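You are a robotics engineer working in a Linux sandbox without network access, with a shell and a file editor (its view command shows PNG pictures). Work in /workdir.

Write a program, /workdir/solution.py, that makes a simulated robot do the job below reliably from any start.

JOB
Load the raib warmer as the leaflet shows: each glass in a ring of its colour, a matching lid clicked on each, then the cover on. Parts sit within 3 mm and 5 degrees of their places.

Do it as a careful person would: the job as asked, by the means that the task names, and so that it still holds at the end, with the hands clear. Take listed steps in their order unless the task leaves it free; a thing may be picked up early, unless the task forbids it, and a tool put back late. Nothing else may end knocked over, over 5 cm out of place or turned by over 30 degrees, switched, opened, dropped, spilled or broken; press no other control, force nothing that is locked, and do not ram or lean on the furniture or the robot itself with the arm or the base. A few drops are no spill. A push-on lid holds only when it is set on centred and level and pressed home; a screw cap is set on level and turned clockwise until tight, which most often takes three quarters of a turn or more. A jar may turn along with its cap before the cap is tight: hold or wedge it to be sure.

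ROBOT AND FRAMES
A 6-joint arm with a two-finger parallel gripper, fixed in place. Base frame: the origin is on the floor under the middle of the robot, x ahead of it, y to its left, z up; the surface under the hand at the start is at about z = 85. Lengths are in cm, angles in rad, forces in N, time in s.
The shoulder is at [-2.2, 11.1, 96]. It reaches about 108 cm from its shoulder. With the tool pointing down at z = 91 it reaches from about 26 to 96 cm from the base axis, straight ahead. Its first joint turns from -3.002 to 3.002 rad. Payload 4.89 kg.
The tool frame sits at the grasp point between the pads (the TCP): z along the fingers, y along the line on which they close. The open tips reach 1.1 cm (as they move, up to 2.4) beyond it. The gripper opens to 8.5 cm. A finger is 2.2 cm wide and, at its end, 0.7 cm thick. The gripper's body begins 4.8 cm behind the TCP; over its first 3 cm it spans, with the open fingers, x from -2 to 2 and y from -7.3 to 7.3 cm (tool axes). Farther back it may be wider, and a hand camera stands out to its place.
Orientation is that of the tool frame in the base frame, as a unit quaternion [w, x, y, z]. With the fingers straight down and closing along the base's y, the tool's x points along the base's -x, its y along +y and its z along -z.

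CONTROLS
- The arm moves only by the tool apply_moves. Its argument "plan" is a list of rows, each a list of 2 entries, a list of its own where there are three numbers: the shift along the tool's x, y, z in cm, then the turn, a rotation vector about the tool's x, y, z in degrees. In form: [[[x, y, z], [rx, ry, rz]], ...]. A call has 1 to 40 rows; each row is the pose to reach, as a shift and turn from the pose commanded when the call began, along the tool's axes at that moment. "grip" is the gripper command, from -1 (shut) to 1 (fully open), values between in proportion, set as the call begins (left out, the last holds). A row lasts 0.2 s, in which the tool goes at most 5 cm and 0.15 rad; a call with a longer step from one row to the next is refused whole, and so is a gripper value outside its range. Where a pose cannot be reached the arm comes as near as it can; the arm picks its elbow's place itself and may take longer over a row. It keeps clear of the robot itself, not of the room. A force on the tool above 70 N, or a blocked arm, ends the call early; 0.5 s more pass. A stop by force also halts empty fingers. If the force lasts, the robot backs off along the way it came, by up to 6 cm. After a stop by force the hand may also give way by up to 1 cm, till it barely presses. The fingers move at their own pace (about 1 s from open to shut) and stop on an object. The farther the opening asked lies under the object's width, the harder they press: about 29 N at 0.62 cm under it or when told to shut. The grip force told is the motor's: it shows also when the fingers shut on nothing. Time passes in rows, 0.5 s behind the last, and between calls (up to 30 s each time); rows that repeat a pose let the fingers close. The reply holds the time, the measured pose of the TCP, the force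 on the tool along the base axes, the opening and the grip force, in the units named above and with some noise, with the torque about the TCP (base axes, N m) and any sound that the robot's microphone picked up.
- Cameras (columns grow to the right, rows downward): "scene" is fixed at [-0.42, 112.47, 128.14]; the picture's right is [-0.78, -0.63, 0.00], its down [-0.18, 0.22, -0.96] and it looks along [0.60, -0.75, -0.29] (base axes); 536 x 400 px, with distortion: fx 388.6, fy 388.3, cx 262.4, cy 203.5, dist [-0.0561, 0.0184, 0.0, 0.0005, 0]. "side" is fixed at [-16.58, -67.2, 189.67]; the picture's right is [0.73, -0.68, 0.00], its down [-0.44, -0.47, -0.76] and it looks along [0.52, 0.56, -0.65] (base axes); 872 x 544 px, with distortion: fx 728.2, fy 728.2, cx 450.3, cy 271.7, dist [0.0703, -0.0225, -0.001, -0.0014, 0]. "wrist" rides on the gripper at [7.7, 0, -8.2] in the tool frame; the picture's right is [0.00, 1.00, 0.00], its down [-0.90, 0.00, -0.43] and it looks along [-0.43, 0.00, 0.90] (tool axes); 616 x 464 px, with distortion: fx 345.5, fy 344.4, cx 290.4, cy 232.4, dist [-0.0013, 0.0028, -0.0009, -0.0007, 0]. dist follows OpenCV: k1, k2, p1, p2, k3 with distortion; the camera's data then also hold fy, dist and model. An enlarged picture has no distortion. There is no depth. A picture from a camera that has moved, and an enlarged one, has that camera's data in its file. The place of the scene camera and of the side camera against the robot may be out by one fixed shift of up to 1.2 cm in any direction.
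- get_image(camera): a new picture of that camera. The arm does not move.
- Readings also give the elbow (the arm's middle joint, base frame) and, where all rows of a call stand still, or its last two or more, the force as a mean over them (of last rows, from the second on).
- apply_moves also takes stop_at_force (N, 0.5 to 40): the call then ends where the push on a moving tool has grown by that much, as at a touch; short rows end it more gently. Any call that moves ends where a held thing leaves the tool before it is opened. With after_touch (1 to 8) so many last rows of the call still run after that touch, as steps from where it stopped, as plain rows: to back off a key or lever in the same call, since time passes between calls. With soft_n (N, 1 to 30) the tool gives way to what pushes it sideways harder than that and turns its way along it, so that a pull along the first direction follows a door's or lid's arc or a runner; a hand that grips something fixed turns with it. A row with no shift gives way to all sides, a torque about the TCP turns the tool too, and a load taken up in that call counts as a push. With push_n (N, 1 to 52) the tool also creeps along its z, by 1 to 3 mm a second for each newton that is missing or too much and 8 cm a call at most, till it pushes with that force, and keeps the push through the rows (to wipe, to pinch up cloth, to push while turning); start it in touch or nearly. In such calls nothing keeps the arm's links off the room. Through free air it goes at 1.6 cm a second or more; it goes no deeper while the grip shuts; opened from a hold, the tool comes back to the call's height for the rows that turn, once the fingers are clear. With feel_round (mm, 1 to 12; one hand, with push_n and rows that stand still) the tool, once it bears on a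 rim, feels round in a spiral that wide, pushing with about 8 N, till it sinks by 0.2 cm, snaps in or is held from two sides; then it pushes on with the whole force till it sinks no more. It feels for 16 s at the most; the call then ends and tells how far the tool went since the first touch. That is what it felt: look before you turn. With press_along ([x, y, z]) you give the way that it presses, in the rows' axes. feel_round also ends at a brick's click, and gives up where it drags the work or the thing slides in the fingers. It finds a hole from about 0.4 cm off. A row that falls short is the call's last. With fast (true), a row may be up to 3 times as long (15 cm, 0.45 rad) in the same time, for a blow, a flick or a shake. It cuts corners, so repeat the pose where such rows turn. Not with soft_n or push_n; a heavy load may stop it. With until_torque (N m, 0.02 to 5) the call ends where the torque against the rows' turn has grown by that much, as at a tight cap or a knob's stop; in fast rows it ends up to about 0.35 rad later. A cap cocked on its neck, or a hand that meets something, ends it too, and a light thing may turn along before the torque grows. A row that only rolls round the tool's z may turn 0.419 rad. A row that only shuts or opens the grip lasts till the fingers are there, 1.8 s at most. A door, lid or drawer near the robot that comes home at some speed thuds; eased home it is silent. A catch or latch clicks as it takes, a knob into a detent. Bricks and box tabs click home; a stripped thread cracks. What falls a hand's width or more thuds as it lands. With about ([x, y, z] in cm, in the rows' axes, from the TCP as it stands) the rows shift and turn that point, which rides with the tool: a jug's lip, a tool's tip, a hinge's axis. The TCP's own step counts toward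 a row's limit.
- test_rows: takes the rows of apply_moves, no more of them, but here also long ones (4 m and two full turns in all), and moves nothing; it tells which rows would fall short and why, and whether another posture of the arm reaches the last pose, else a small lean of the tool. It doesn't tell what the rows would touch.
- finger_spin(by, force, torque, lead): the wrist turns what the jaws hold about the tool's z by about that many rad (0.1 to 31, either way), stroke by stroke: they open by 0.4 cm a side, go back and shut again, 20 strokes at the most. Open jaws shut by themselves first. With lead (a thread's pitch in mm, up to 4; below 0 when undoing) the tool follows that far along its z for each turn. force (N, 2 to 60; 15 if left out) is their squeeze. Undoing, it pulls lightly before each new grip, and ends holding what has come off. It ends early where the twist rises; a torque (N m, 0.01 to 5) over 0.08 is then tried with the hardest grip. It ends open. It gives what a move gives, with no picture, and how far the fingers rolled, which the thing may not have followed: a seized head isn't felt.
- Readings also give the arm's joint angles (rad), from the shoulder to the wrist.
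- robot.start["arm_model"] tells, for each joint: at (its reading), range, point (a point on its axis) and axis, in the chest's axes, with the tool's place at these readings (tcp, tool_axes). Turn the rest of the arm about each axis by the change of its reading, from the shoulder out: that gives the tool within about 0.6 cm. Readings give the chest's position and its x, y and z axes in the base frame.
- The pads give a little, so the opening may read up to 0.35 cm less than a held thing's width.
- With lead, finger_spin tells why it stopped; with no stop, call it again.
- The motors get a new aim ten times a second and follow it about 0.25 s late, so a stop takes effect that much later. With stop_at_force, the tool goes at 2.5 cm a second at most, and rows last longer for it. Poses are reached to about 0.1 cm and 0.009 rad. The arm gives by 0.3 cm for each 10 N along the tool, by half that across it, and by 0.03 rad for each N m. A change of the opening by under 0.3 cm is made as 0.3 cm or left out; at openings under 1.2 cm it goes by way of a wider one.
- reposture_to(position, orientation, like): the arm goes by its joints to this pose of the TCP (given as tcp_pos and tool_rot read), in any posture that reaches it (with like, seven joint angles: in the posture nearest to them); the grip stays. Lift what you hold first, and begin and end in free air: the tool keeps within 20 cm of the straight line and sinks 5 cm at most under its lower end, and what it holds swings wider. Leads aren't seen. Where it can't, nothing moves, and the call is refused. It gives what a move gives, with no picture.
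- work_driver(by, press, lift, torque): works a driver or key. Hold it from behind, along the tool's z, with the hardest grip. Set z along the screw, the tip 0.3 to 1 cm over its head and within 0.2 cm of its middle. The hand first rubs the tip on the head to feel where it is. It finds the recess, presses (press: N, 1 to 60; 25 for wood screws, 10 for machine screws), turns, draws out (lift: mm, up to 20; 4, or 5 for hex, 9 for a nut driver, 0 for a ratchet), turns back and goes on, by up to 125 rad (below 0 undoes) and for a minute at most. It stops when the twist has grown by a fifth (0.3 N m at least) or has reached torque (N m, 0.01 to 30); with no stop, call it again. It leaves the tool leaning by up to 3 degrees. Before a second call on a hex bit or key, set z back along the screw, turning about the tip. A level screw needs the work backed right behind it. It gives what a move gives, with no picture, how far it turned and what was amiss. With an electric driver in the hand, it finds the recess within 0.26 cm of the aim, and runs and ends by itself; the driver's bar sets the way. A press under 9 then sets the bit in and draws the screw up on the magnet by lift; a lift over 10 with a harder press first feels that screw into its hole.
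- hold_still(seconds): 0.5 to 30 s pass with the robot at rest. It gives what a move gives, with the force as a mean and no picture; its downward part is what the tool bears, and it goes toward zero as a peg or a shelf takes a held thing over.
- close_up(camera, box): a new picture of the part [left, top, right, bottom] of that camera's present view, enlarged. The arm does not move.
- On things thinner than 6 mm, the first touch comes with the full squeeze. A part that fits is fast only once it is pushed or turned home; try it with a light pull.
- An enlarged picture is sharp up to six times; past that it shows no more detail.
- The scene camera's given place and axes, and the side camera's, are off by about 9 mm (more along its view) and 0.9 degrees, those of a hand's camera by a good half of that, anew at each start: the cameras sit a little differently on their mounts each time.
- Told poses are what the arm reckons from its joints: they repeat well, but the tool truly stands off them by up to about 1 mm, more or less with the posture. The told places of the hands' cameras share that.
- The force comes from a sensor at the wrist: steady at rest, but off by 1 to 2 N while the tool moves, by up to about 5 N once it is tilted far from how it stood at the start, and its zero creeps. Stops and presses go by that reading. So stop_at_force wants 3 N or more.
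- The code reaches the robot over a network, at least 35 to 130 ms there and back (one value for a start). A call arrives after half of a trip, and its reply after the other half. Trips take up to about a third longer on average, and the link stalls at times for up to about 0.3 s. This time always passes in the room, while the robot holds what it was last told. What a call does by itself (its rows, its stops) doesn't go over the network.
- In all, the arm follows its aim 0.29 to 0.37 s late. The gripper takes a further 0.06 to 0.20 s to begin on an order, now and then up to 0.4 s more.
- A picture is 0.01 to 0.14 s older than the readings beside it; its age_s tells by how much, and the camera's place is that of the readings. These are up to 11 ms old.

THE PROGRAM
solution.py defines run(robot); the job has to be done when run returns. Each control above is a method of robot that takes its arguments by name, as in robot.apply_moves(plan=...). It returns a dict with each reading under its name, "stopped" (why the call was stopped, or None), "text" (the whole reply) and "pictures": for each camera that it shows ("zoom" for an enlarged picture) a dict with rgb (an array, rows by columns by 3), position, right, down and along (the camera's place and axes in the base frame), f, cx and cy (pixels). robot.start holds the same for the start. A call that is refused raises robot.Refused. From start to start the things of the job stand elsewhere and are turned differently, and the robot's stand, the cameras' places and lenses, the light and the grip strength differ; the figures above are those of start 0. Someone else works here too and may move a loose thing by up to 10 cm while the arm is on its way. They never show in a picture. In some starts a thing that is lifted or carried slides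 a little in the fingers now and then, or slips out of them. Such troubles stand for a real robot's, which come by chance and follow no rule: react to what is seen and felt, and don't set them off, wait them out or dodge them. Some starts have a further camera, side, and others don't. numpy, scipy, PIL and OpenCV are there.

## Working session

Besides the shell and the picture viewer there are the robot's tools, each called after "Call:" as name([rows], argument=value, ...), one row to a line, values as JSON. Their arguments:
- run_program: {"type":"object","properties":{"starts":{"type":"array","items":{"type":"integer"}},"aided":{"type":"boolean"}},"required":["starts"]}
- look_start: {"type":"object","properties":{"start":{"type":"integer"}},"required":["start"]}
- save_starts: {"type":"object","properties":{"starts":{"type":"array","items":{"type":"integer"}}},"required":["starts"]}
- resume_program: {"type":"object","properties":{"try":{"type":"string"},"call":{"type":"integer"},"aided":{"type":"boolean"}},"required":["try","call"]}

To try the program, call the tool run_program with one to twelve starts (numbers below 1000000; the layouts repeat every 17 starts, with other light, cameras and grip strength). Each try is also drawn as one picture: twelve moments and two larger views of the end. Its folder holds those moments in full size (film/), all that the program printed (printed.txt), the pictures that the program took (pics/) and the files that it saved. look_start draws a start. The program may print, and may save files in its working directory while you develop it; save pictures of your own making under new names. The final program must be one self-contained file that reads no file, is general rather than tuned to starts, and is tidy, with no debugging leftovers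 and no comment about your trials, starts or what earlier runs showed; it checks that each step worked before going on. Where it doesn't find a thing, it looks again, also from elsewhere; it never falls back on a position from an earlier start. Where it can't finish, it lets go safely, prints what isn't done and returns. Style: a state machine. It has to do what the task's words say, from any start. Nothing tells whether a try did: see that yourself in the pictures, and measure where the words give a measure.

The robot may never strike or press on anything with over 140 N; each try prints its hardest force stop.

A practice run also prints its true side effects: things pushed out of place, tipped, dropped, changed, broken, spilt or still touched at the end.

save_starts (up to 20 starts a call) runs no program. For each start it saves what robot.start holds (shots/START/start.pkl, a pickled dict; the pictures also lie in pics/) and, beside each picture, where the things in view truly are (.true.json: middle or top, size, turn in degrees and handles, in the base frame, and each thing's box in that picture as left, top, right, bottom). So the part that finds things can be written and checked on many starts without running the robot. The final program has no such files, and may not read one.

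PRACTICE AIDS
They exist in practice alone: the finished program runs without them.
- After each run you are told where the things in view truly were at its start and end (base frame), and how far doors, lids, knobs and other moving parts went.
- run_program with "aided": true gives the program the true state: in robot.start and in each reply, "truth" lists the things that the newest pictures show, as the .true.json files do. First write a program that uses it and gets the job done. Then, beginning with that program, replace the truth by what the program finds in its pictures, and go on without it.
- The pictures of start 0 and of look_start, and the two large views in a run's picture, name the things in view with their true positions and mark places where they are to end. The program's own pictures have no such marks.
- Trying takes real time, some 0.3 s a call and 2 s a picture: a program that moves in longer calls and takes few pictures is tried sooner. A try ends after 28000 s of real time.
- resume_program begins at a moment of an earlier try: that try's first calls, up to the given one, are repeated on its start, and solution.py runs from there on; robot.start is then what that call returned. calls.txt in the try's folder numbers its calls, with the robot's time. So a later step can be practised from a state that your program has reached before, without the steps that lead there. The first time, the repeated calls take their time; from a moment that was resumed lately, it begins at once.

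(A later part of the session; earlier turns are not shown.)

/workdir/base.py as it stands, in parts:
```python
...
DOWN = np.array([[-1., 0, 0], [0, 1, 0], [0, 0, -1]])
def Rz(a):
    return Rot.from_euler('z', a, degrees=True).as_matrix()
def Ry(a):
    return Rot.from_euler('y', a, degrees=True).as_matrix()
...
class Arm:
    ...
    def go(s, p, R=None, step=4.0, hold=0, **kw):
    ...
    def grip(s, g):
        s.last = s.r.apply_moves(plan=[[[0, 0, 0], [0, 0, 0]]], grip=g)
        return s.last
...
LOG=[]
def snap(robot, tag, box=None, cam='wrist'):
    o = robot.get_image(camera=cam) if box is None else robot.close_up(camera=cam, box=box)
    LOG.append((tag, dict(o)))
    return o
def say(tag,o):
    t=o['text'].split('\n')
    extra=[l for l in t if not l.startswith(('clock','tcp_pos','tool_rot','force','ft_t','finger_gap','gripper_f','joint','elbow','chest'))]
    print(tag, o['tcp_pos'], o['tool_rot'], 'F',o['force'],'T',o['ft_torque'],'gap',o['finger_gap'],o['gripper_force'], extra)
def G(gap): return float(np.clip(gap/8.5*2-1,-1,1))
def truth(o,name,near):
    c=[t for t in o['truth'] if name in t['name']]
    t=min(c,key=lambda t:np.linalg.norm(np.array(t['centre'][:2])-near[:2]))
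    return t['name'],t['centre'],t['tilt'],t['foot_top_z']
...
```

View /workdir/pics/a.png

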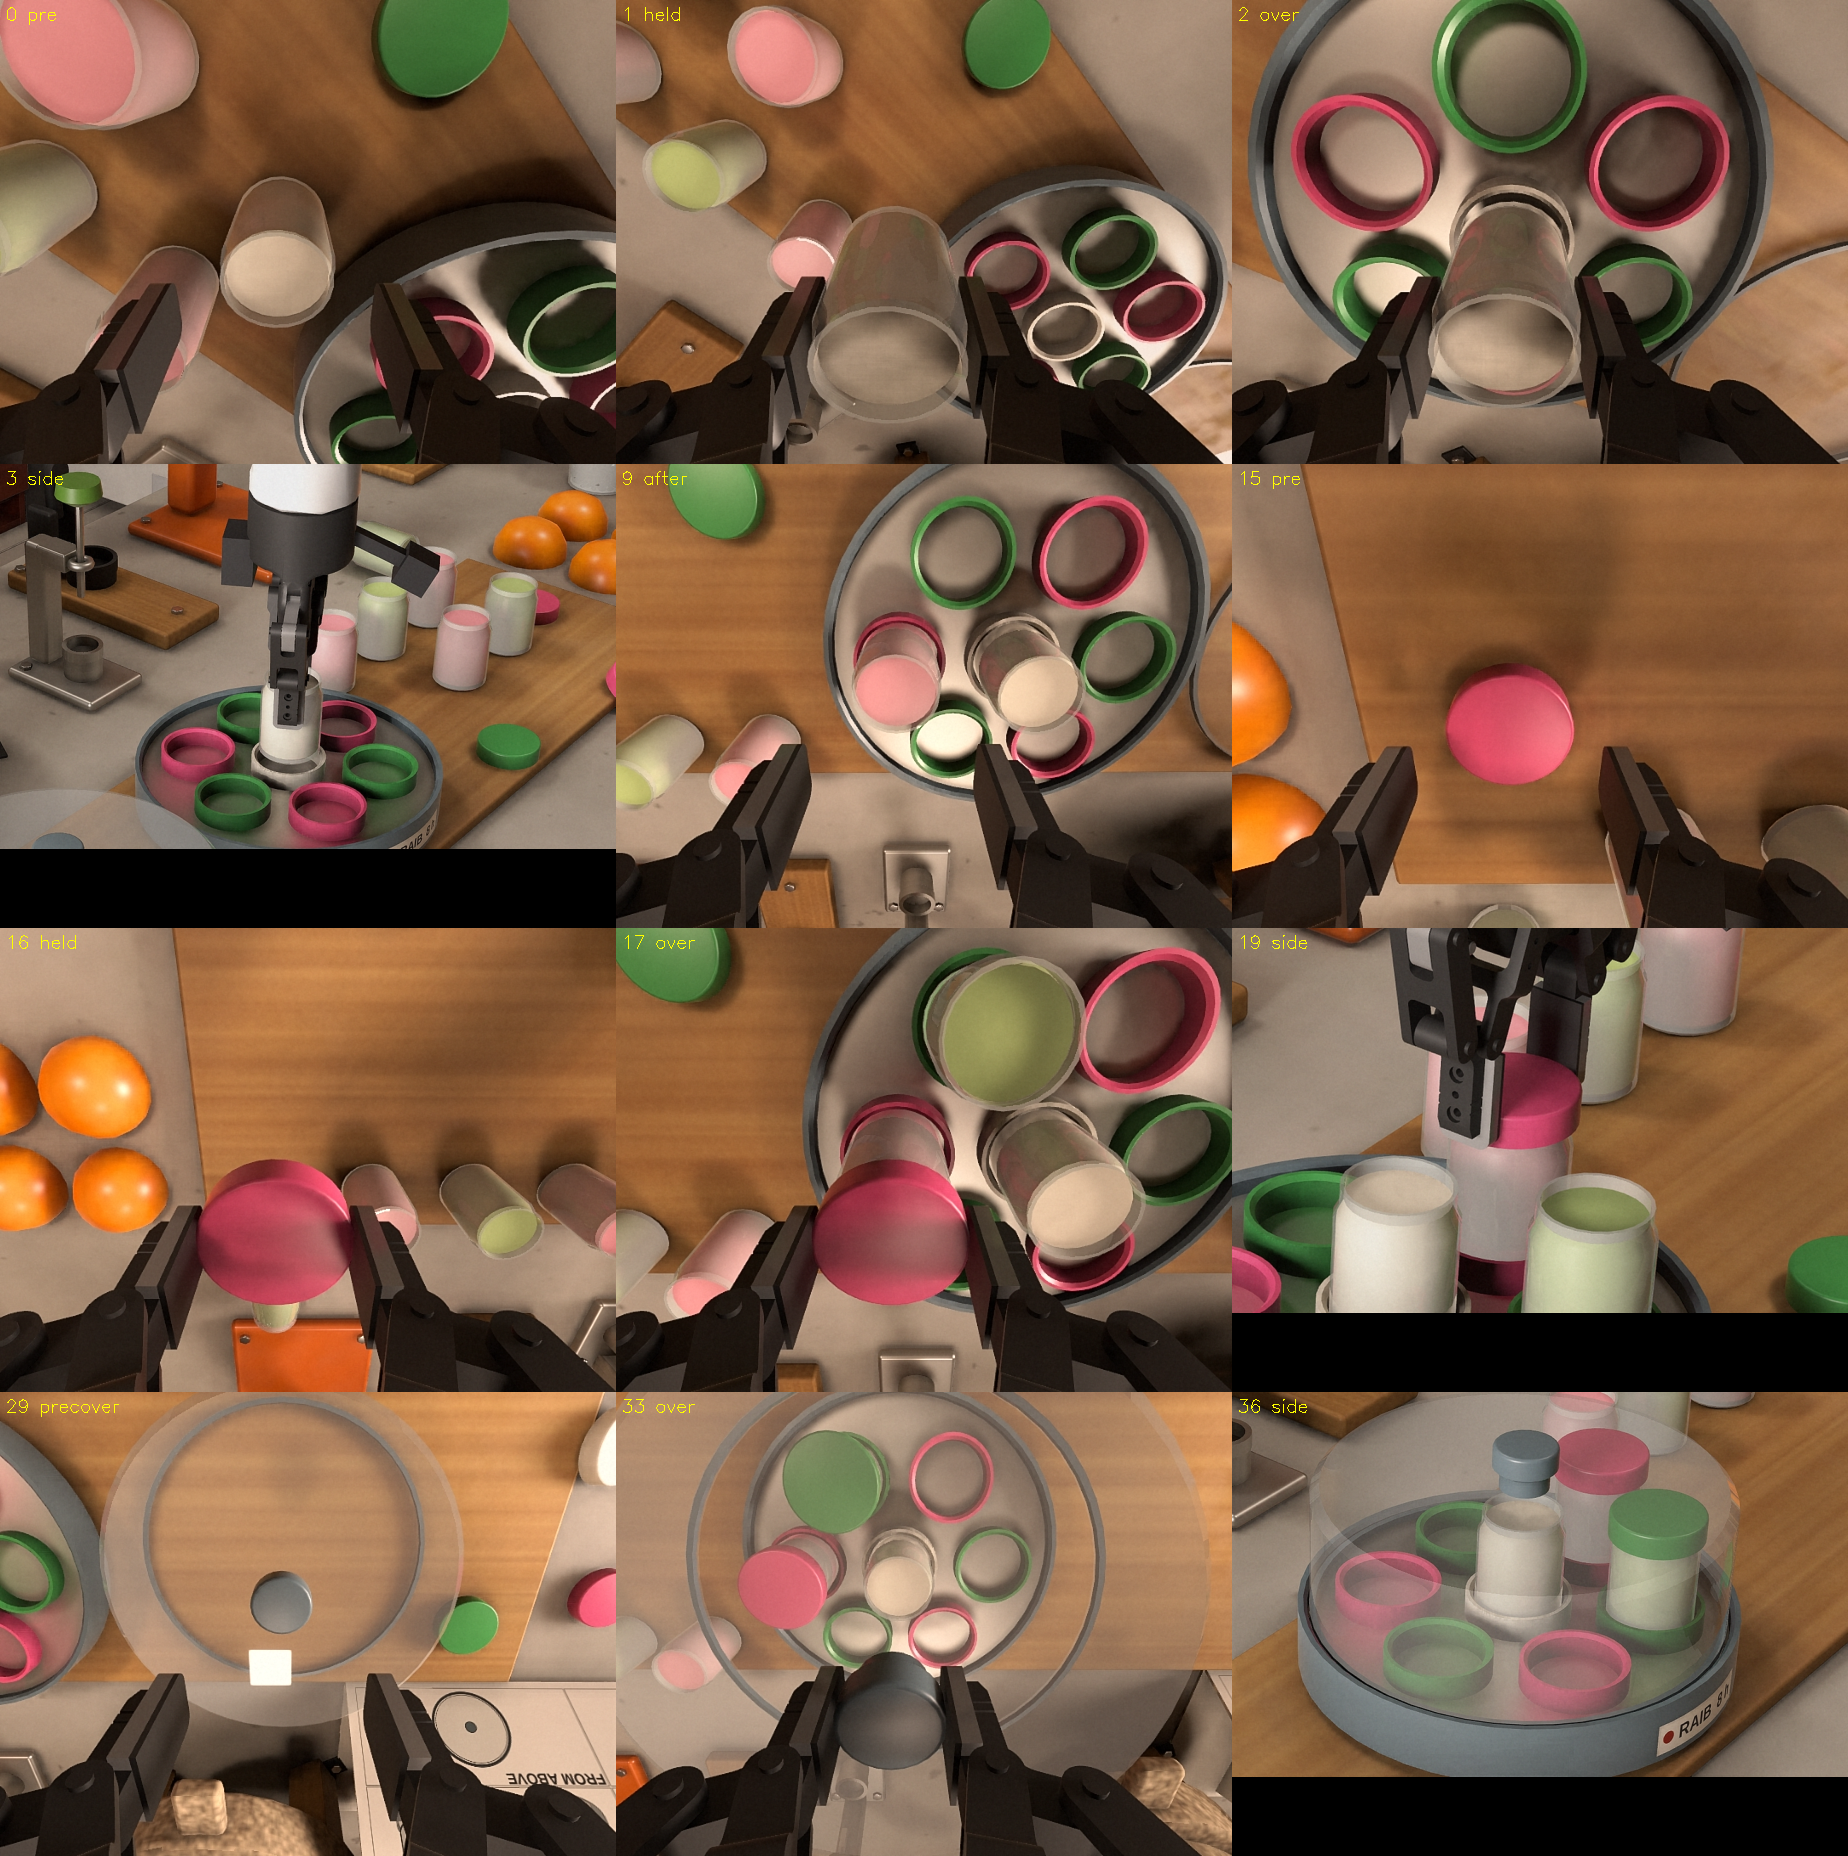

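```bash
cd /workdir; sed -n '40,70p' runs/005_start10/calls.txt | tr '\n' ';'
cat base.py > solution.py; cat >> solution.py <<'E'
def run(robot):
    a = Arm(robot); print(a.p)
    W = np.array([69.2, 21.5])
    def ring(deg): return W+6.95*np.array([np.cos(np.radians(deg)),np.sin(np.radians(deg))])
    for name,src,dst,yaw0,yaw1,off in (('pink lid',[70.5,-19],ring(270),0,0,0),('green lid',[59.9,3.9],ring(210),0,30,0.35)):
        R=Rz(yaw0)@DOWN
        a.go([*src,103],R,grip=G(6.2))
        a.go([*src,91.5],R)
        say('down',a.go([*src,88.5],R,step=0.5,stop_at_force=8))
        say('grip',a.grip(-1))
        a.go([*src,103],R)
        R=Rz(yaw1)@DOWN
        dst=dst+[off,0]
        a.go([*dst,103],R); a.go([*dst,98.8],R)
        say('touch',a.go([*dst,95],R,step=0.15,stop_at_force=8)); print(truth(a.last,name,dst))
        for k in range(12):
            say('push',a.go(a.p-[0,0,0.2],R)); print(truth(a.last,name,dst))
            if a.last['force'][2]>40: break
        say('up',a.go([*dst,97.9],R)); print(truth(a.last,name,dst), truth(a.last,'glass',dst))
        say('down',a.go([*dst,96.5],R,step=0.15,stop_at_force=5)); print(truth(a.last,name,dst), truth(a.last,'glass',dst))
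        say('open',a.grip(G(6.0)))
        a.go([*dst,103],R); o=snap(robot,'after'); print(truth(o,name,dst))
    pickle.dump(LOG, open('log.pkl','wb'))
E
```

```text
40 52.1 s get_image;41 52.3 s close_up;42 55.1 s apply_moves;43 56.5 s apply_moves;44 57.8 s apply_moves;45 58.0 s get_image;46 60.8 s apply_moves;47 62.1 s apply_moves;48 62.3 s get_image;49 64.3 s apply_moves;50 66.3 s apply_moves;51 67.9 s apply_moves;52 68.0 s get_image;53 70.6 s apply_moves;54 71.8 s apply_moves;55 71.9 s get_image;56 74.2 s apply_moves;57 74.4 s get_image;58 74.5 s close_up;59 75.5 s apply_moves;60 76.5 s apply_moves;61 77.4 s apply_moves;62 78.4 s apply_moves;63 79.4 s apply_moves;64 80.3 s apply_moves;65 81.3 s apply_moves;66 82.3 s apply_moves;67 82.4 s get_image;68 83.4 s apply_moves;69 84.8 s apply_moves;70 86.0 s apply_moves;
```

Call:
resume_program(try="005_start10", call=45, aided=true)

```text
start 10: the program ran to its end; ended at 126 s after 50 calls; force stops 0; side effects: none; picture: runs/006_start10/film.png
truly, at the start (base frame, cm): raib warmer middle [69.2, 21.5, 88.5], turned -90.0 degrees; white raib glass middle [70.5, 5.4, 89.3], turned -34.0 degrees; pink raib glass middle [77.4, 4.0, 89.3], turned -90.0 degrees; green raib glass middle [77.4, -4.0, 89.3], turned -90.0 degrees; pink raib glass middle [69.2, -4.0, 89.3], turned -90.0 degrees; green raib glass middle [69.2, -12.0, 89.3], turned -90.0 degrees; pink raib glass middle [77.4, -12.0, 89.3], turned -90.0 degrees; green raib glass middle [87.5, -19.7, 87.3], turned -93.0 degrees; warmer cover middle [69.2, 47.0, 91.2], turned -90.0 degrees; white lid middle [61.1, 70.4, 86.3], turned -164.0 degrees; pink lid middle [72.7, 74.6, 85.6], turned -116.0 degrees; green lid middle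 [74.8, 62.5, 86.8], turned 74.0 degrees; pink lid middle [56.7, -12.3, 86.7], turned 40.0 degrees; green lid middle [59.9, 3.9, 86.8], turned -99.0 degrees; pink lid middle [70.5, -19.0, 86.8], turned 153.0 degrees; green lid middle [55.2, -20.8, 86.3], turned 166.0 degrees
truly, at the end (base frame, cm): raib warmer middle [69.2, 21.5, 88.5], turned -90.0 degrees; white raib glass middle [69.3, 21.5, 92.5], turned -49.0 degrees; pink raib glass middle [77.4, 4.0, 89.3], turned -90.0 degrees; green raib glass middle [77.4, -4.0, 89.3], turned -90.0 degrees; pink raib glass middle [69.1, 14.6, 92.5], turned -135.0 degrees; green raib glass middle [63.3, 18.0, 92.5], turned -106.0 degrees; pink raib glass middle [77.4, -12.0, 89.3], turned -90.0 degrees; green raib glass middle [87.5, -19.7, 87.3], turned -93.0 degrees; warmer cover middle [69.2, 47.0, 91.2], turned -90.0 degrees; white lid middle [61.1, 70.4, 86.3], turned -164.0 degrees; pink lid middle [72.7, 74.6, 85.6], turned -116.0 degrees; green lid middle [74.8, 62.5, 86.8], turned 74.0 degrees; pink lid middle [56.7, -12.3, 86.7], turned 40.0 degrees; green lid middle [63.3, 18.0, 95.6], turned -73.0 degrees; pink lid middle [69.1, 14.6, 95.5], turned 151.0 degrees; green lid middle [55.2, -20.8, 86.3], turned 166.0 degrees
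.4 []
('green lid', [63.6, 18.2, 96.0], 8, [95.0, 97.0])
push [63.57, 18.16, 97.56] [0.004, -0.262, 0.965, 0.0] F [-1.8, -0.3, 8.8] T [0.03, 0.11, 0.07] gap 4.96 32.5 []
('green lid', [63.6, 18.2, 96.0], 10, [94.9, 97.0])
push [63.57, 18.15, 97.52] [0.006, -0.261, 0.965, 0.0] F [-0.2, 0.9, 11.5] T [0.06, 0.03, 0.05] gap 4.96 32.0 []
('green lid', [63.6, 18.2, 95.9], 11, [94.8, 97.1])
push [63.57, 18.15, 97.51] [0.006, -0.261, 0.965, 0.0] F [-0.5, 0.8, 16.2] T [0.06, 0.05, 0.03] gap 4.96 32.1 []
('green lid', [63.6, 18.2, 95.9], 11, [94.8, 97.1])
push [63.59, 18.16, 97.44] [0.006, -0.262, 0.965, 0.0] F [-0.7, 1.1, 18.4] T [0.01, 0.08, 0.09] gap 4.96 31.8 []
('green lid', [63.6, 18.2, 95.9], 13, [94.6, 97.1])
push [63.6, 18.16, 97.35] [0.007, -0.262, 0.965, 0.0] F [-1.8, 0.6, 22.0] T [0.11, 0.05, 0.06] gap 4.96 32.0 []
('green lid', [63.6, 18.2, 95.8], 14, [94.5, 97.2])
push [63.61, 18.17, 97.32] [0.008, -0.262, 0.965, 0.001] F [-2.6, 0.5, 24.4] T [0.13, 0.05, 0.06] gap 4.96 32.4 []
('green lid', [63.7, 18.2, 95.8], 14, [94.5, 97.2])
push [63.64, 18.18, 97.01] [0.008, -0.261, 0.965, 0.002] F [-2.5, 0.6, 23.1] T [0.19, 0.06, 0.04] gap 4.96 32.0 []
('green lid', [63.7, 18.2, 95.8], 14, [94.5, 97.2])
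push [63.65, 18.18, 97.01] [0.008, -0.261, 0.965, 0.001] F [-3.3, 0.2, 27.5] T [0.18, 0.08, 0.02] gap 4.96 31.9 []
('green lid', [63.7, 18.2, 95.8], 14, [94.5, 97.2])
push [63.66, 18.19, 96.68] [0.008, -0.261, 0.965, 0.001] F [-1.9, 0.6, 25.2] T [0.11, 0.04, 0.03] gap 4.96 31.0 []
('green lid', [63.7, 18.2, 95.8], 14, [94.5, 97.2])
push [63.65, 18.18, 96.68] [0.01, -0.261, 0.965, 0.001] F [-0.4, 1.7, 27.5] T [0.13, -0.03, 0.03] gap 4.96 31.6 []
('green lid', [63.7, 18.2, 95.8], 14, [94.5, 97.2])
up [63.5, 17.95, 97.86] [0.003, -0.261, 0.965, 0.001] F [0.1, -0.4, -0.3] T [0.08, 0.0, 0.03] gap 4.96 31.0 []
('green lid', [63.5, 17.9, 97.0], 15, [95.7, 98.4]) ('green raib glass', [63.3, 18.0, 92.5], 0, [89.4, 95.6])
down [63.53, 18.03, 96.81] [0.004, -0.26, 0.965, 0.0] F [0.0, 0.0, 0.7] T [0.1, 0.03, 0.04] gap 4.96 30.9 ["stopped in row 10: the force on the tool changed by as much as was asked; the commanded pose now lies on the row's line, as far along as the tool got"]
('green lid', [63.5, 18.0, 96.0], 15, [94.6, 97.3]) ('green raib glass', [63.3, 18.0, 92.5], 0, [89.4, 95.6])
open [63.57, 17.96, 96.8] [0.003, -0.26, 0.965, 0.001] F [0.1, -0.4, 0.3] T [0.07, 0.0, 0.02] gap 6.04 0.0 ['mean force: [0.06, -0.2, 0.34]']
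('green lid', [63.3, 18.0, 95.6], 0, [94.9, 96.2])
```

```bash
cd /workdir; d=$(ls -d runs/* | tail -1); echo $d; cut -c1-320 $d/printed.txt
```

```text
runs/006_start10
[ 63.17  18.01 102.95]
down [70.52, -18.92, 88.45] [-0.001, -0.002, 1.0, 0.003] F [0.3, -0.3, 0.5] T [0.06, 0.03, 0.01] gap 6.19 0.1 []
grip [70.52, -18.92, 88.46] [-0.001, -0.002, 1.0, 0.003] F [0.2, -0.3, 0.3] T [0.06, 0.02, 0.01] gap 4.96 32.4 ['mean force: [0.34, -0.24, 0.34]']
touch [69.19, 14.54, 97.21] [-0.001, -0.002, 1.0, 0.001] F [0.0, -0.7, 0.5] T [0.11, 0.03, 0.02] gap 4.96 32.3 ["stopped in row 16: the force on the tool changed by as much as was asked; the commanded pose now lies on the row's line, as far along as the tool got"]
('pink lid', [69.2, 14.5, 95.6], 0, [94.9, 96.3])
push [69.2, 14.55, 97.2] [0.0, 0.003, 1.0, 0.001] F [-0.6, -0.4, 4.0] T [0.1, -0.01, 0.01] gap 4.96 32.6 []
('pink lid', [69.2, 14.5, 95.6], 0, [94.9, 96.2])
push [69.2, 14.54, 97.19] [0.001, 0.003, 1.0, 0.001] F [-1.6, -0.6, 8.2] T [0.09, -0.01, 0.0] gap 4.96 32.2 []
('pink lid', [69.2, 14.5, 95.6], 0, [94.9, 96.2])
push [69.21, 14.54, 97.18] [0.001, 0.003, 1.0, 0.001] F [-2.2, -0.5, 12.1] T [0.09, 0.02, 0.0] gap 4.96 32.0 []
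('pink lid', [69.2, 14.5, 95.6], 0, [94.9, 96.2])
push [69.23, 14.54, 97.17] [0.002, 0.003, 1.0, 0.001] F [-2.8, -0.6, 16.3] T [0.09, 0.07, 0.0] gap 4.96 32.5 []
('pink lid', [69.2, 14.5, 95.6], 0, [94.9, 96.2])
push [69.18, 14.56, 97.02] [0.002, 0.003, 1.0, 0.0] F [-3.1, -2.8, 18.5] T [0.07, 0.06, 0.01] gap 4.96 32.6 ['heard: snap']
('pink lid', [69.2, 14.5, 95.5], 0, [94.8, 96.1])
push [69.19, 14.55, 96.98] [0.002, 0.002, 1.0, 0.001] F [-3.0, -0.8, 20.6] T [0.09, 0.1, 0.04] gap 4.96 32.4 []
('pink lid', [69.2, 14.5, 95.5], 0, [94.8, 96.1])
push [69.23, 14.56, 96.84] [0.003, 0.002, 1.0, 0.001] F [-3.1, -0.8, 22.6] T [0.12, 0.05, 0.05] gap 4.96 32.4 []
('pink lid', [69.2, 14.5, 95.5], 0, [94.8, 96.1])
push [69.25, 14.55, 96.73] [0.003, 0.002, 1.0, 0.0] F [-2.3, -2.5, 24.1] T [0.04, 0.07, 0.08] gap 4.96 32.6 []
('pink lid', [69.2, 14.5, 95.5], 0, [94.8, 96.1])
push [69.28, 14.57, 96.58] [0.004, 0.002, 1.0, 0.0] F [-2.1, -2.5, 23.6] T [0.04, 0.03, 0.08] gap 4.96 31.7 []
('pink lid', [69.2, 14.5, 95.5], 0, [94.8, 96.1])
push [69.27, 14.58, 96.36] [0.004, 0.002, 1.0, 0.0] F [-0.6, -1.4, 24.6] T [0.09, 0.07, 0.06] gap 4.96 32.1 []
('pink lid', [69.2, 14.5, 95.5], 0, [94.8, 96.1])
push [69.31, 14.57, 96.18] [0.004, 0.002, 1.0, 0.0] F [-1.2, -1.2, 24.5] T [0.05, 0.03, 0.04] gap 4.96 31.5 []
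('pink lid', [69.2, 14.5, 95.5], 0, [94.8, 96.1])
push [69.3, 14.56, 96.01] [0.004, 0.002, 1.0, 0.0] F [-0.9, -1.5, 24.4] T [0.1, 0.05, 0.07] gap 4.96 31.4 []
('pink lid', [69.2, 14.6, 95.5], 0, [94.8, 96.1])
up [69.18, 14.62, 97.77] [-0.002, 0.003, 1.0, 0.001] F [0.2, -0.1, -2.2] T [0.05, 0.01, 0.03] gap 4.96 31.3 []
('pink lid', [69.1, 14.6, 97.2], 0, [96.5, 97.9]) ('pink raib glass', [69.1, 14.6, 94.2], 0, [91.1, 97.4])
down [69.24, 14.62, 96.38] [-0.001, 0.003, 1.0, 0.001] F [0.6, -0.4, -1.7] T [0.05, 0.06, 0.03] gap 4.96 31.5 []
('pink lid', [69.2, 14.6, 95.8], 0, [95.2, 96.5]) ('pink raib glass', [69.1, 14.6, 92.9], 0, [89.7, 96.0])
open [69.23, 14.61, 96.44] [-0.001, 0.003, 1.0, 0.001] F [0.5, -0.6, -0.2] T [0.08, 0.07, 0.03] gap 6.04 0.1 ['mean force: [0.57, -0.58, -0.59]']
('pink lid', [69.1, 14.6, 95.5], 0, [94.8, 96.1])
down [59.88, 3.99, 88.49] [-0.001, 0.003, 1.0, 0.001] F [0.2, -0.3, 0.0] T [0.05, 0.05, 0.02] gap 6.33 0.1 []
grip [59.89, 4.0, 88.5] [-0.001, 0.003, 1.0, 0.001] F [0.5, -0.4, 0.4] T [0.06, 0.06, 0.02] gap 4.96 32.1 ['mean force: [0.26, -0.5, 0.28]']
touch [63.56, 18.16, 97.75] [-0.002, -0.256, 0.967, 0.0] F [0.0, -0.4, -0.5] T [0.07, -0.04, 0.01] gap 4.96 32.0 ["stopped in row 11: the force on the tool changed by as much as was asked; the commanded pose now lies on the row's line, as far along as the tool got"]
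('green lid', [63.6, 18.1, 96.1], 7, [95.1, 97.1])
push [63.55, 18.16, 97.67] [0.003, -0.261, 0.965, 0.001] F [-1.3, 0.1, 2.5] T [0.08, 0.05, 0.02] gap 4.96 32.4 []
('green lid', [63.6, 18.2, 96.0], 7, [95.1, 97.0])
push [63.56, 18.14, 97.63] [0.002, -0.261, 0.965, 0.002] F [-2.3, 0.9, 5.6] T [0.14, 0.17, 0.01] gap 4.96 32.4 []
('green lid', [63.6, 18.2, 96.0], 8, [95.0, 97.0])
push [63.57, 18.16, 97.56] [0.004, -0.262, 0.965, 0.0] F [-1.8, -0.3, 8.8] T [0.03, 0.11, 0.07] gap 4.96 32.5 []
('green lid', [63.6, 18.2, 96.0], 10, [94.9, 97.0])
push [63.57, 18.15, 97.52] [0.006, -0.261, 0.965, 0.0] F [-0.2, 0.9, 11.5] T [0.06, 0.03, 0.05] gap 4.96 32.0 []
('green lid', [63.6, 18.2, 95.9], 11, [94.8, 97.1])
push [63.57, 18.15, 97.51] [0.006, -0.261, 0.965, 0.0] F [-0.5, 0.8, 16.2] T [0.06, 0.05, 0.03] gap 4.96 32.1 []
('green lid', [63.6, 18.2, 95.9], 11, [94.8, 97.1])
push [63.59, 18.16, 97.44] [0.006, -0.262, 0.965, 0.0] F [-0.7, 1.1, 18.4] T [0.01, 0.08, 0.09] gap 4.96 31.8 []
('green lid', [63.6, 18.2, 95.9], 13, [94.6, 97.1])
push [63.6, 18.16, 97.35] [0.007, -0.262, 0.965, 0.0] F [-1.8, 0.6, 22.0] T [0.11, 0.05, 0.06] gap 4.96 32.0 []
('green lid', [63.6, 18.2, 95.8], 14, [94.5, 97.2])
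push [63.61, 18.17, 97.32] [0.008, -0.262, 0.965, 0.001] F [-2.6, 0.5, 24.4] T [0.13, 0.05, 0.06] gap 4.96 32.4 []
('green lid', [63.7, 18.2, 95.8], 14, [94.5, 97.2])
push [63.64, 18.18, 97.01] [0.008, -0.261, 0.965, 0.002] F [-2.5, 0.6, 23.1] T [0.19, 0.06, 0.04] gap 4.96 32.0 []
('green lid', [63.7, 18.2, 95.8], 14, [94.5, 97.2])
push [63.65, 18.18, 97.01] [0.008, -0.261, 0.965, 0.001] F [-3.3, 0.2, 27.5] T [0.18, 0.08, 0.02] gap 4.96 31.9 []
('green lid', [63.7, 18.2, 95.8], 14, [94.5, 97.2])
push [63.66, 18.19, 96.68] [0.008, -0.261, 0.965, 0.001] F [-1.9, 0.6, 25.2] T [0.11, 0.04, 0.03] gap 4.96 31.0 []
('green lid', [63.7, 18.2, 95.8], 14, [94.5, 97.2])
push [63.65, 18.18, 96.68] [0.01, -0.261, 0.965, 0.001] F [-0.4, 1.7, 27.5] T [0.13, -0.03, 0.03] gap 4.96 31.6 []
('green lid', [63.7, 18.2, 95.8], 14, [94.5, 97.2])
up [63.5, 17.95, 97.86] [0.003, -0.261, 0.965, 0.001] F [0.1, -0.4, -0.3] T [0.08, 0.0, 0.03] gap 4.96 31.0 []
('green lid', [63.5, 17.9, 97.0], 15, [95.7, 98.4]) ('green raib glass', [63.3, 18.0, 92.5], 0, [89.4, 95.6])
down [63.53, 18.03, 96.81] [0.004, -0.26, 0.965, 0.0] F [0.0, 0.0, 0.7] T [0.1, 0.03, 0.04] gap 4.96 30.9 ["stopped in row 10: the force on the tool changed by as much as was asked; the commanded pose now lies on the row's line, as far along as the tool got"]
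('green lid', [63.5, 18.0, 96.0], 15, [94.6, 97.3]) ('green raib glass', [63.3, 18.0, 92.5], 0, [89.4, 95.6])
open [63.57, 17.96, 96.8] [0.003, -0.26, 0.965, 0.001] F [0.1, -0.4, 0.3] T [0.07, 0.0, 0.02] gap 6.04 0.0 ['mean force: [0.06, -0.2, 0.34]']
('green lid', [63.3, 18.0, 95.6], 0, [94.9, 96.2])
```

```bash
cd /workdir; cat base.py > solution.py; cat >> solution.py <<'E'
import json
AX=np.array([6.,0])
def polar_go(a,az,rad,z,lean):
    d=a.p[:2]-AX; az0=np.degrees(np.arctan2(d[1],d[0]))
    n=int(abs(az-az0)//25)+1
    for k in range(1,n+1):
        t=az0+(az-az0)*k/n
        a.go([*(AX+rad*np.array([np.cos(np.radians(t)),np.sin(np.radians(t))])),z],Rz(t)@Ry(lean)@DOWN,step=4.8,hold=1 if k==n else 0)
def view(a, target, yaw, lean, dist):
    R = Rz(yaw) @ Ry(lean) @ DOWN
    cam = R @ np.array([7.7, 0, -8.2]); along = R @ np.array([-0.43, 0, 0.903])
    p = np.array(target) - along * dist - cam
    return a.go(p, R, hold=1)
def run(robot):
    a=Arm(robot); T={}; tags=[]
    def pic(tag):
        o=robot.get_image(camera='wrist'); tags.append(tag)
        for t in o['truth']: T[(t['name'],tuple(t['centre']))]=t
    for az in range(100,-61,-20):
        polar_go(a,az,57,121,10); pic('survey')
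    W=[t for t in T.values() if t['name']=='raib warmer'][0]['centre']
    az=np.degrees(np.arctan2(W[1],W[0]-6)); W=np.array([W[0],W[1],90.8])
    polar_go(a,az,57,121,10)
    for yaw,lean,d in ((-90,5,27),(0,-10,30),(90,5,27)):
        view(a,W,az+yaw,lean,d); pic('cal')
    json.dump(dict(tags=tags,truth=list(T.values())),open('truth.json','w'))
E
```

```text
(no output)
```

Call:
run_program(starts=[100,101,102,103,104,105,106,107,108], aided=true)

```text
start 100: the program ran to its end; ended at 40 s after 29 calls; force stops 0; side effects: none; picture: runs/007_start100/film.png
truly, at the start (base frame, cm): raib warmer middle [69.2, 1.5, 88.5], turned -90.0 degrees; white raib glass middle [78.3, -43.8, 89.3], turned -109.0 degrees; pink raib glass middle [72.2, -18.1, 89.3], turned 163.0 degrees; green raib glass middle [80.1, -25.6, 89.3], turned 81.0 degrees; pink raib glass middle [62.2, -35.6, 89.3], turned -169.0 degrees; green raib glass middle [69.2, -32.0, 89.3], turned -90.0 degrees; pink raib glass middle [80.4, -33.2, 89.3], turned -123.0 degrees; green raib glass middle [63.6, -42.5, 89.3], turned 3.0 degrees; warmer cover middle [69.2, 27.0, 91.2], turned -90.0 degrees; white lid middle [66.6, 54.9, 85.6], turned 86.0 degrees; pink lid middle [76.3, 46.0, 86.8], turned -164.0 degrees; green lid middle [64.0, 42.7, 86.8], turned -67.0 degrees; pink lid middle [60.3, -26.7, 86.8], turned 132.0 degrees; green lid middle [61.0, -16.0, 86.8], turned -90.0 degrees; pink lid middle [71.0, -42.1, 86.8], turned -91.0 degrees; green lid middle [49.6, -27.0, 85.6], turned -96.0 degrees
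truly, at the end (base frame, cm): raib warmer middle [69.2, 1.5, 88.5], turned -90.0 degrees; white raib glass middle [78.3, -43.8, 89.3], turned -109.0 degrees; pink raib glass middle [72.2, -18.1, 89.3], turned 163.0 degrees; green raib glass middle [80.1, -25.6, 89.3], turned 81.0 degrees; pink raib glass middle [62.2, -35.6, 89.3], turned -169.0 degrees; green raib glass middle [69.2, -32.0, 89.3], turned -90.0 degrees; pink raib glass middle [80.4, -33.2, 89.3], turned -123.0 degrees; green raib glass middle [63.6, -42.5, 89.3], turned 3.0 degrees; warmer cover middle [69.2, 27.0, 91.2], turned -90.0 degrees; white lid middle [66.6, 54.9, 85.6], turned 86.0 degrees; pink lid middle [76.3, 46.0, 86.8], turned -164.0 degrees; green lid middle [64.0, 42.7, 86.8], turned -67.0 degrees; pink lid middle [60.3, -26.7, 86.8], turned 132.0 degrees; green lid middle [61.0, -16.0, 86.8], turned -90.0 degrees; pink lid middle [71.0, -42.1, 86.8], turned -91.0 degrees; green lid middle [49.6, -27.0, 85.6], turned -96.0 degrees

start 101: the program ran to its end; ended at 46 s after 32 calls; force stops 0; side effects: none; picture: runs/007_start101/film.png
truly, at the start (base frame, cm): raib warmer middle [59.2, 16.5, 88.5], turned -90.0 degrees; white raib glass middle [61.3, 0.1, 89.3], turned 1.0 degrees; pink raib glass middle [69.8, -0.1, 89.3], turned 39.0 degrees; green raib glass middle [67.4, -9.0, 89.3], turned -90.0 degrees; pink raib glass middle [58.2, -6.9, 89.3], turned 143.0 degrees; green raib glass middle [59.2, -17.0, 89.3], turned -90.0 degrees; pink raib glass middle [66.1, -17.5, 89.3], turned 153.0 degrees; green raib glass middle [69.8, -25.1, 89.3], turned 125.0 degrees; warmer cover middle [59.2, 42.0, 91.2], turned -90.0 degrees; white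 lid middle [50.9, 63.3, 86.8], turned -131.0 degrees; pink lid middle [67.4, 58.5, 86.8], turned -90.0 degrees; green lid middle [66.5, 70.0, 85.6], turned -117.0 degrees; pink lid middle [43.0, -11.6, 85.6], turned -63.0 degrees; green lid middle [47.5, -3.9, 86.8], turned 95.0 degrees; pink lid middle [54.7, -25.0, 86.8], turned -90.0 degrees; green lid middle [47.5, -22.0, 86.8], turned -179.0 degrees
truly, at the end (base frame, cm): raib warmer middle [59.2, 16.5, 88.5], turned -90.0 degrees; white raib glass middle [61.3, 0.1, 89.3], turned 1.0 degrees; pink raib glass middle [69.8, -0.1, 89.3], turned 39.0 degrees; green raib glass middle [67.4, -9.0, 89.3], turned -90.0 degrees; pink raib glass middle [58.2, -6.9, 89.3], turned 143.0 degrees; green raib glass middle [59.2, -17.0, 89.3], turned -90.0 degrees; pink raib glass middle [66.1, -17.5, 89.3], turned 153.0 degrees; green raib glass middle [69.8, -25.1, 89.3], turned 125.0 degrees; warmer cover middle [59.2, 42.0, 91.2], turned -90.0 degrees; white lid middle [50.9, 63.3, 86.8], turned -131.0 degrees; pink lid middle [67.4, 58.5, 86.8], turned -90.0 degrees; green lid middle [66.5, 70.0, 85.6], turned -117.0 degrees; pink lid middle [43.0, -11.6, 85.6], turned -63.0 degrees; green lid middle [47.5, -3.9, 86.8], turned 95.0 degrees; pink lid middle [54.7, -25.0, 86.8], turned -90.0 degrees; green lid middle [47.5, -22.0, 86.8], turned -179.0 degrees

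start 102: the program ran to its end; ended at 44 s after 31 calls; force stops 0; side effects: none; picture: runs/007_start102/film.png
truly, at the start (base frame, cm): raib warmer middle [69.2, 11.5, 88.5], turned -90.0 degrees; white raib glass middle [71.0, -9.5, 89.3], turned -169.0 degrees; pink raib glass middle [63.0, -14.6, 89.3], turned -16.0 degrees; green raib glass middle [79.7, -14.1, 89.3], turned -126.0 degrees; pink raib glass middle [62.2, -23.1, 89.3], turned 14.0 degrees; green raib glass middle [70.6, -18.2, 89.3], turned 62.0 degrees; pink raib glass middle [77.9, -5.7, 89.3], turned -96.0 degrees; green raib glass middle [72.1, -30.7, 89.3], turned 83.0 degrees; warmer cover middle [66.4, 37.5, 91.2], turned -180.0 degrees; white lid middle [62.5, 66.6, 85.6], turned -119.0 degrees; pink lid middle [71.0, 65.6, 85.6], turned -109.0 degrees; green lid middle [69.2, 53.5, 86.8], turned -90.0 degrees; pink lid middle [47.8, -14.0, 85.6], turned -175.0 degrees; green lid middle [59.7, -5.0, 86.8], turned -72.0 degrees; pink lid middle [64.7, -30.0, 86.8], turned -90.0 degrees; green lid middle [51.1, -28.9, 85.6], turned 59.0 degrees
truly, at the end (base frame, cm): raib warmer middle [69.2, 11.5, 88.5], turned -90.0 degrees; white raib glass middle [71.0, -9.5, 89.3], turned -169.0 degrees; pink raib glass middle [63.0, -14.6, 89.3], turned -16.0 degrees; green raib glass middle [79.7, -14.1, 89.3], turned -126.0 degrees; pink raib glass middle [62.2, -23.1, 89.3], turned 14.0 degrees; green raib glass middle [70.6, -18.2, 89.3], turned 62.0 degrees; pink raib glass middle [77.9, -5.7, 89.3], turned -96.0 degrees; green raib glass middle [72.1, -30.7, 89.3], turned 83.0 degrees; warmer cover middle [66.4, 37.5, 91.2], turned -180.0 degrees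; white lid middle [62.5, 66.6, 85.6], turned -119.0 degrees; pink lid middle [71.0, 65.6, 85.6], turned -109.0 degrees; green lid middle [69.2, 53.5, 86.8], turned -90.0 degrees; pink lid middle [47.8, -14.0, 85.6], turned -175.0 degrees; green lid middle [59.7, -5.0, 86.8], turned -72.0 degrees; pink lid middle [64.7, -30.0, 86.8], turned -90.0 degrees; green lid middle [51.1, -28.9, 85.6], turned 59.0 degrees

start 103: the program ran to its end; ended at 47 s after 32 calls; force stops 0; side effects: none; picture: runs/007_start103/film.png
truly, at the start (base frame, cm): raib warmer middle [68.1, -8.9, 88.5], turned -90.0 degrees; white raib glass middle [70.1, -24.7, 89.3], turned -178.0 degrees; pink raib glass middle [77.9, -26.5, 89.3], turned 150.0 degrees; green raib glass middle [76.2, -34.5, 89.3], turned -90.0 degrees; pink raib glass middle [69.3, -35.7, 89.3], turned -155.0 degrees; green raib glass middle [70.0, -45.0, 89.3], turned 1.0 degrees; pink raib glass middle [76.1, -42.5, 89.3], turned -90.0 degrees; green raib glass middle [77.4, -49.9, 89.3], turned -62.0 degrees; warmer cover middle [68.2, 16.6, 91.2], turned -90.0 degrees; white lid middle [73.2, 45.9, 85.6], turned -12.0 degrees; pink lid middle [74.2, 38.4, 86.7], turned 161.0 degrees; green lid middle [65.5, 32.4, 86.8], turned -94.0 degrees; pink lid middle [56.6, -35.4, 86.8], turned 107.0 degrees; green lid middle [61.5, -27.9, 86.8], turned 86.0 degrees; pink lid middle [67.8, -52.7, 86.8], turned -50.0 degrees; green lid middle [49.5, -46.7, 85.6], turned 79.0 degrees
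truly, at the end (base frame, cm): raib warmer middle [68.1, -8.9, 88.5], turned -90.0 degrees; white raib glass middle [70.1, -24.7, 89.3], turned -178.0 degrees; pink raib glass middle [77.9, -26.5, 89.3], turned 150.0 degrees; green raib glass middle [76.2, -34.5, 89.3], turned -90.0 degrees; pink raib glass middle [69.3, -35.7, 89.3], turned -155.0 degrees; green raib glass middle [70.0, -45.0, 89.3], turned 1.0 degrees; pink raib glass middle [76.1, -42.5, 89.3], turned -90.0 degrees; green raib glass middle [77.4, -49.9, 89.3], turned -62.0 degrees; warmer cover middle [68.2, 16.6, 91.2], turned -90.0 degrees; white lid middle [73.2, 45.9, 85.6], turned -12.0 degrees; pink lid middle [74.2, 38.4, 86.7], turned 161.0 degrees; green lid middle [65.5, 32.4, 86.8], turned -94.0 degrees; pink lid middle [56.6, -35.4, 86.8], turned 107.0 degrees; green lid middle [61.5, -27.9, 86.8], turned 86.0 degrees; pink lid middle [67.8, -52.7, 86.8], turned -50.0 degrees; green lid middle [49.5, -46.7, 85.6], turned 79.0 degrees

start 104: the program ran to its end; ended at 48 s after 32 calls; force stops 0; side effects: none; picture: runs/007_start104/film.png
truly, at the start (base frame, cm): raib warmer middle [73.5, 15.9, 88.5], turned 4.0 degrees; white raib glass middle [69.2, -1.0, 89.3], turned -90.0 degrees; pink raib glass middle [77.4, -2.2, 89.3], turned -134.0 degrees; green raib glass middle [77.4, -9.0, 89.3], turned -90.0 degrees; pink raib glass middle [69.2, -9.0, 89.3], turned -90.0 degrees; green raib glass middle [69.5, -15.5, 89.3], turned -175.0 degrees; pink raib glass middle [77.4, -17.0, 89.3], turned -90.0 degrees; green raib glass middle [87.4, -24.7, 87.3], turned -92.0 degrees; warmer cover middle [69.2, 42.0, 91.2], turned -90.0 degrees; white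 lid middle [61.0, 58.5, 86.8], turned -90.0 degrees; pink lid middle [77.4, 58.5, 86.8], turned -90.0 degrees; green lid middle [68.3, 64.0, 86.7], turned -58.0 degrees; pink lid middle [58.1, -24.9, 86.8], turned 126.0 degrees; green lid middle [61.0, -1.0, 86.8], turned -90.0 degrees; pink lid middle [67.1, -25.8, 86.8], turned 147.0 degrees; green lid middle [58.6, -11.6, 86.8], turned -45.0 degrees
truly, at the end (base frame, cm): raib warmer middle [73.5, 15.9, 88.5], turned 4.0 degrees; white raib glass middle [69.2, -1.0, 89.3], turned -90.0 degrees; pink raib glass middle [77.4, -2.2, 89.3], turned -134.0 degrees; green raib glass middle [77.4, -9.0, 89.3], turned -90.0 degrees; pink raib glass middle [69.2, -9.0, 89.3], turned -90.0 degrees; green raib glass middle [69.5, -15.5, 89.3], turned -175.0 degrees; pink raib glass middle [77.4, -17.0, 89.3], turned -90.0 degrees; green raib glass middle [87.4, -24.7, 87.3], turned -92.0 degrees; warmer cover middle [69.2, 42.0, 91.2], turned -90.0 degrees; white lid middle [61.0, 58.5, 86.8], turned -90.0 degrees; pink lid middle [77.4, 58.5, 86.8], turned -90.0 degrees; green lid middle [68.3, 64.0, 86.7], turned -58.0 degrees; pink lid middle [58.1, -24.9, 86.8], turned 126.0 degrees; green lid middle [61.0, -1.0, 86.8], turned -90.0 degrees; pink lid middle [67.1, -25.8, 86.8], turned 147.0 degrees; green lid middle [58.6, -11.6, 86.8], turned -45.0 degrees

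start 105: the program ran to its end; ended at 41 s after 30 calls; force stops 0; side effects: none; picture: runs/007_start105/film.png
truly, at the start (base frame, cm): raib warmer middle [79.2, 16.5, 88.5], turned -90.0 degrees; white raib glass middle [79.2, -1.0, 89.3], turned -90.0 degrees; pink raib glass middle [87.4, -1.0, 89.3], turned -90.0 degrees; green raib glass middle [87.4, -9.0, 89.3], turned -90.0 degrees; pink raib glass middle [79.8, -8.1, 89.3], turned 92.0 degrees; green raib glass middle [79.2, -15.0, 89.3], turned 176.0 degrees; pink raib glass middle [87.4, -17.0, 89.3], turned -90.0 degrees; green raib glass middle [86.6, -23.7, 89.3], turned 4.0 degrees; warmer cover middle [79.2, 42.0, 91.2], turned -90.0 degrees; white lid middle [76.5, 57.8, 86.8], turned -5.0 degrees; pink lid middle [87.4, 58.5, 86.8], turned -90.0 degrees; green lid middle [76.0, 68.4, 85.6], turned 5.0 degrees; pink lid middle [71.0, -9.0, 86.8], turned -90.0 degrees; green lid middle [71.0, -1.0, 86.8], turned -90.0 degrees; pink lid middle [73.6, -21.8, 86.8], turned 12.0 degrees; green lid middle [63.9, -17.7, 85.6], turned 58.0 degrees
truly, at the end (base frame, cm): raib warmer middle [79.2, 16.5, 88.5], turned -90.0 degrees; white raib glass middle [79.2, -1.0, 89.3], turned -90.0 degrees; pink raib glass middle [87.4, -1.0, 89.3], turned -90.0 degrees; green raib glass middle [87.4, -9.0, 89.3], turned -90.0 degrees; pink raib glass middle [79.8, -8.1, 89.3], turned 92.0 degrees; green raib glass middle [79.2, -15.0, 89.3], turned 176.0 degrees; pink raib glass middle [87.4, -17.0, 89.3], turned -90.0 degrees; green raib glass middle [86.6, -23.7, 89.3], turned 4.0 degrees; warmer cover middle [79.2, 42.0, 91.2], turned -90.0 degrees; white lid middle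 [76.5, 57.8, 86.8], turned -5.0 degrees; pink lid middle [87.4, 58.5, 86.8], turned -90.0 degrees; green lid middle [76.0, 68.4, 85.6], turned 5.0 degrees; pink lid middle [71.0, -9.0, 86.8], turned -90.0 degrees; green lid middle [71.0, -1.0, 86.8], turned -90.0 degrees; pink lid middle [73.6, -21.8, 86.8], turned 12.0 degrees; green lid middle [63.9, -17.7, 85.6], turned 58.0 degrees

start 106: the program ran to its end; ended at 45 s after 31 calls; force stops 0; side effects: none; picture: runs/007_start106/film.png
truly, at the start (base frame, cm): raib warmer middle [69.2, 26.5, 88.5], turned -90.0 degrees; white raib glass middle [69.2, 9.0, 89.3], turned -90.0 degrees; pink raib glass middle [77.4, 9.0, 89.3], turned -90.0 degrees; green raib glass middle [79.8, 0.7, 89.3], turned -36.0 degrees; pink raib glass middle [69.2, 1.0, 89.3], turned -90.0 degrees; green raib glass middle [69.2, -7.0, 89.3], turned -90.0 degrees; pink raib glass middle [77.4, -7.0, 89.3], turned -90.0 degrees; green raib glass middle [78.0, -17.8, 89.3], turned -54.0 degrees; warmer cover middle [69.2, 52.0, 91.2], turned -90.0 degrees; white lid middle [61.0, 68.5, 86.8], turned -90.0 degrees; pink lid middle [76.8, 74.2, 86.6], turned -77.0 degrees; green lid middle [60.6, 76.6, 85.6], turned 36.0 degrees; pink lid middle [61.9, 1.8, 86.8], turned 8.0 degrees; green lid middle [61.0, 9.0, 86.8], turned -90.0 degrees; pink lid middle [69.1, -14.4, 86.8], turned 45.0 degrees; green lid middle [46.2, -1.6, 85.6], turned 168.0 degrees
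truly, at the end (base frame, cm): raib warmer middle [69.2, 26.5, 88.5], turned -90.0 degrees; white raib glass middle [69.2, 9.0, 89.3], turned -90.0 degrees; pink raib glass middle [77.4, 9.0, 89.3], turned -90.0 degrees; green raib glass middle [79.8, 0.7, 89.3], turned -36.0 degrees; pink raib glass middle [69.2, 1.0, 89.3], turned -90.0 degrees; green raib glass middle [69.2, -7.0, 89.3], turned -90.0 degrees; pink raib glass middle [77.4, -7.0, 89.3], turned -90.0 degrees; green raib glass middle [78.0, -17.8, 89.3], turned -54.0 degrees; warmer cover middle [69.2, 52.0, 91.2], turned -90.0 degrees; white lid middle [61.0, 68.5, 86.8], turned -90.0 degrees; pink lid middle [76.8, 74.2, 86.6], turned -77.0 degrees; green lid middle [60.6, 76.6, 85.6], turned 36.0 degrees; pink lid middle [61.9, 1.8, 86.8], turned 8.0 degrees; green lid middle [61.0, 9.0, 86.8], turned -90.0 degrees; pink lid middle [69.1, -14.4, 86.8], turned 45.0 degrees; green lid middle [46.2, -1.6, 85.6], turned 168.0 degrees

start 107: the program ran to its end; ended at 45 s after 32 calls; force stops 0; side effects: none; picture: runs/007_start107/film.png
truly, at the start (base frame, cm): raib warmer middle [54.9, 42.9, 88.5], turned -45.0 degrees; white raib glass middle [67.3, 30.5, 89.3], turned -45.0 degrees; pink raib glass middle [73.1, 36.3, 89.3], turned -45.0 degrees; green raib glass middle [78.8, 30.7, 89.3], turned -45.0 degrees; pink raib glass middle [73.0, 24.9, 89.3], turned -45.0 degrees; green raib glass middle [77.6, 19.7, 89.3], turned -126.0 degrees; pink raib glass middle [84.4, 25.0, 89.3], turned -45.0 degrees; green raib glass middle [87.8, 18.7, 89.3], turned 81.0 degrees; warmer cover middle [30.5, 55.9, 91.2], turned 42.0 degrees; white lid middle [17.1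, 83.6, 85.6], turned -54.0 degrees; pink lid middle [26.8, 82.4, 86.5], turned -131.0 degrees; green lid middle [11.4, 78.3, 85.6], turned 39.0 degrees; pink lid middle [61.7, 6.9, 85.6], turned 115.0 degrees; green lid middle [63.0, 22.6, 86.8], turned 80.0 degrees; pink lid middle [81.1, 10.4, 86.8], turned -45.0 degrees; green lid middle [75.5, 3.8, 86.5], turned 72.0 degrees
truly, at the end (base frame, cm): raib warmer middle [54.9, 42.9, 88.5], turned -45.0 degrees; white raib glass middle [67.3, 30.5, 89.3], turned -45.0 degrees; pink raib glass middle [73.1, 36.3, 89.3], turned -45.0 degrees; green raib glass middle [78.8, 30.7, 89.3], turned -45.0 degrees; pink raib glass middle [73.0, 24.9, 89.3], turned -45.0 degrees; green raib glass middle [77.6, 19.7, 89.3], turned -126.0 degrees; pink raib glass middle [84.4, 25.0, 89.3], turned -45.0 degrees; green raib glass middle [87.8, 18.7, 89.3], turned 81.0 degrees; warmer cover middle [30.5, 55.9, 91.2], turned 42.0 degrees; white lid middle [17.1, 83.6, 85.6], turned -54.0 degrees; pink lid middle [26.8, 82.4, 86.5], turned -131.0 degrees; green lid middle [11.4, 78.3, 85.6], turned 39.0 degrees; pink lid middle [61.7, 6.9, 85.6], turned 115.0 degrees; green lid middle [63.0, 22.6, 86.8], turned 80.0 degrees; pink lid middle [81.1, 10.4, 86.8], turned -45.0 degrees; green lid middle [75.5, 3.8, 86.5], turned 72.0 degrees

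start 108: the program ran to its end; ended at 44 s after 32 calls; force stops 0; side effects: none; picture: runs/007_start108/film.png
truly, at the start (base frame, cm): raib warmer middle [69.2, 26.5, 88.5], turned -90.0 degrees; white raib glass middle [66.6, 8.0, 89.3], turned 67.0 degrees; pink raib glass middle [77.4, 9.0, 89.3], turned -90.0 degrees; green raib glass middle [68.3, 0.0, 89.3], turned 2.0 degrees; pink raib glass middle [51.3, -18.9, 87.3], turned -91.0 degrees; green raib glass middle [87.5, -15.7, 87.3], turned 91.0 degrees; pink raib glass middle [77.4, -7.0, 89.3], turned -90.0 degrees; green raib glass middle [76.0, 1.3, 89.3], turned 71.0 degrees; warmer cover middle [69.2, 52.0, 91.2], turned -90.0 degrees; white lid middle [61.3, 74.9, 86.4], turned -77.0 degrees; pink lid middle [77.4, 68.5, 86.8], turned -90.0 degrees; green lid middle [68.9, 72.3, 86.8], turned -124.0 degrees; pink lid middle [46.8, -8.1, 85.6], turned -179.0 degrees; green lid middle [57.7, 9.0, 86.8], turned -165.0 degrees; pink lid middle [64.7, -18.2, 86.8], turned -33.0 degrees; green lid middle [60.0, -8.5, 86.8], turned 0.0 degrees
truly, at the end (base frame, cm): raib warmer middle [69.2, 26.5, 88.5], turned -90.0 degrees; white raib glass middle [66.6, 8.0, 89.3], turned 67.0 degrees; pink raib glass middle [77.4, 9.0, 89.3], turned -90.0 degrees; green raib glass middle [68.3, 0.0, 89.3], turned 2.0 degrees; pink raib glass middle [51.3, -18.9, 87.3], turned -91.0 degrees; green raib glass middle [87.5, -15.7, 87.3], turned 91.0 degrees; pink raib glass middle [77.4, -7.0, 89.3], turned -90.0 degrees; green raib glass middle [76.0, 1.3, 89.3], turned 71.0 degrees; warmer cover middle [69.2, 52.0, 91.2], turned -90.0 degrees; white lid middle [61.3, 74.9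, 86.4], turned -77.0 degrees; pink lid middle [77.4, 68.5, 86.8], turned -90.0 degrees; green lid middle [68.9, 72.3, 86.8], turned -124.0 degrees; pink lid middle [46.8, -8.1, 85.6], turned -179.0 degrees; green lid middle [57.7, 9.0, 86.8], turned -165.0 degrees; pink lid middle [64.7, -18.2, 86.8], turned -33.0 degrees; green lid middle [60.0, -8.5, 86.8], turned 0.0 degrees
```

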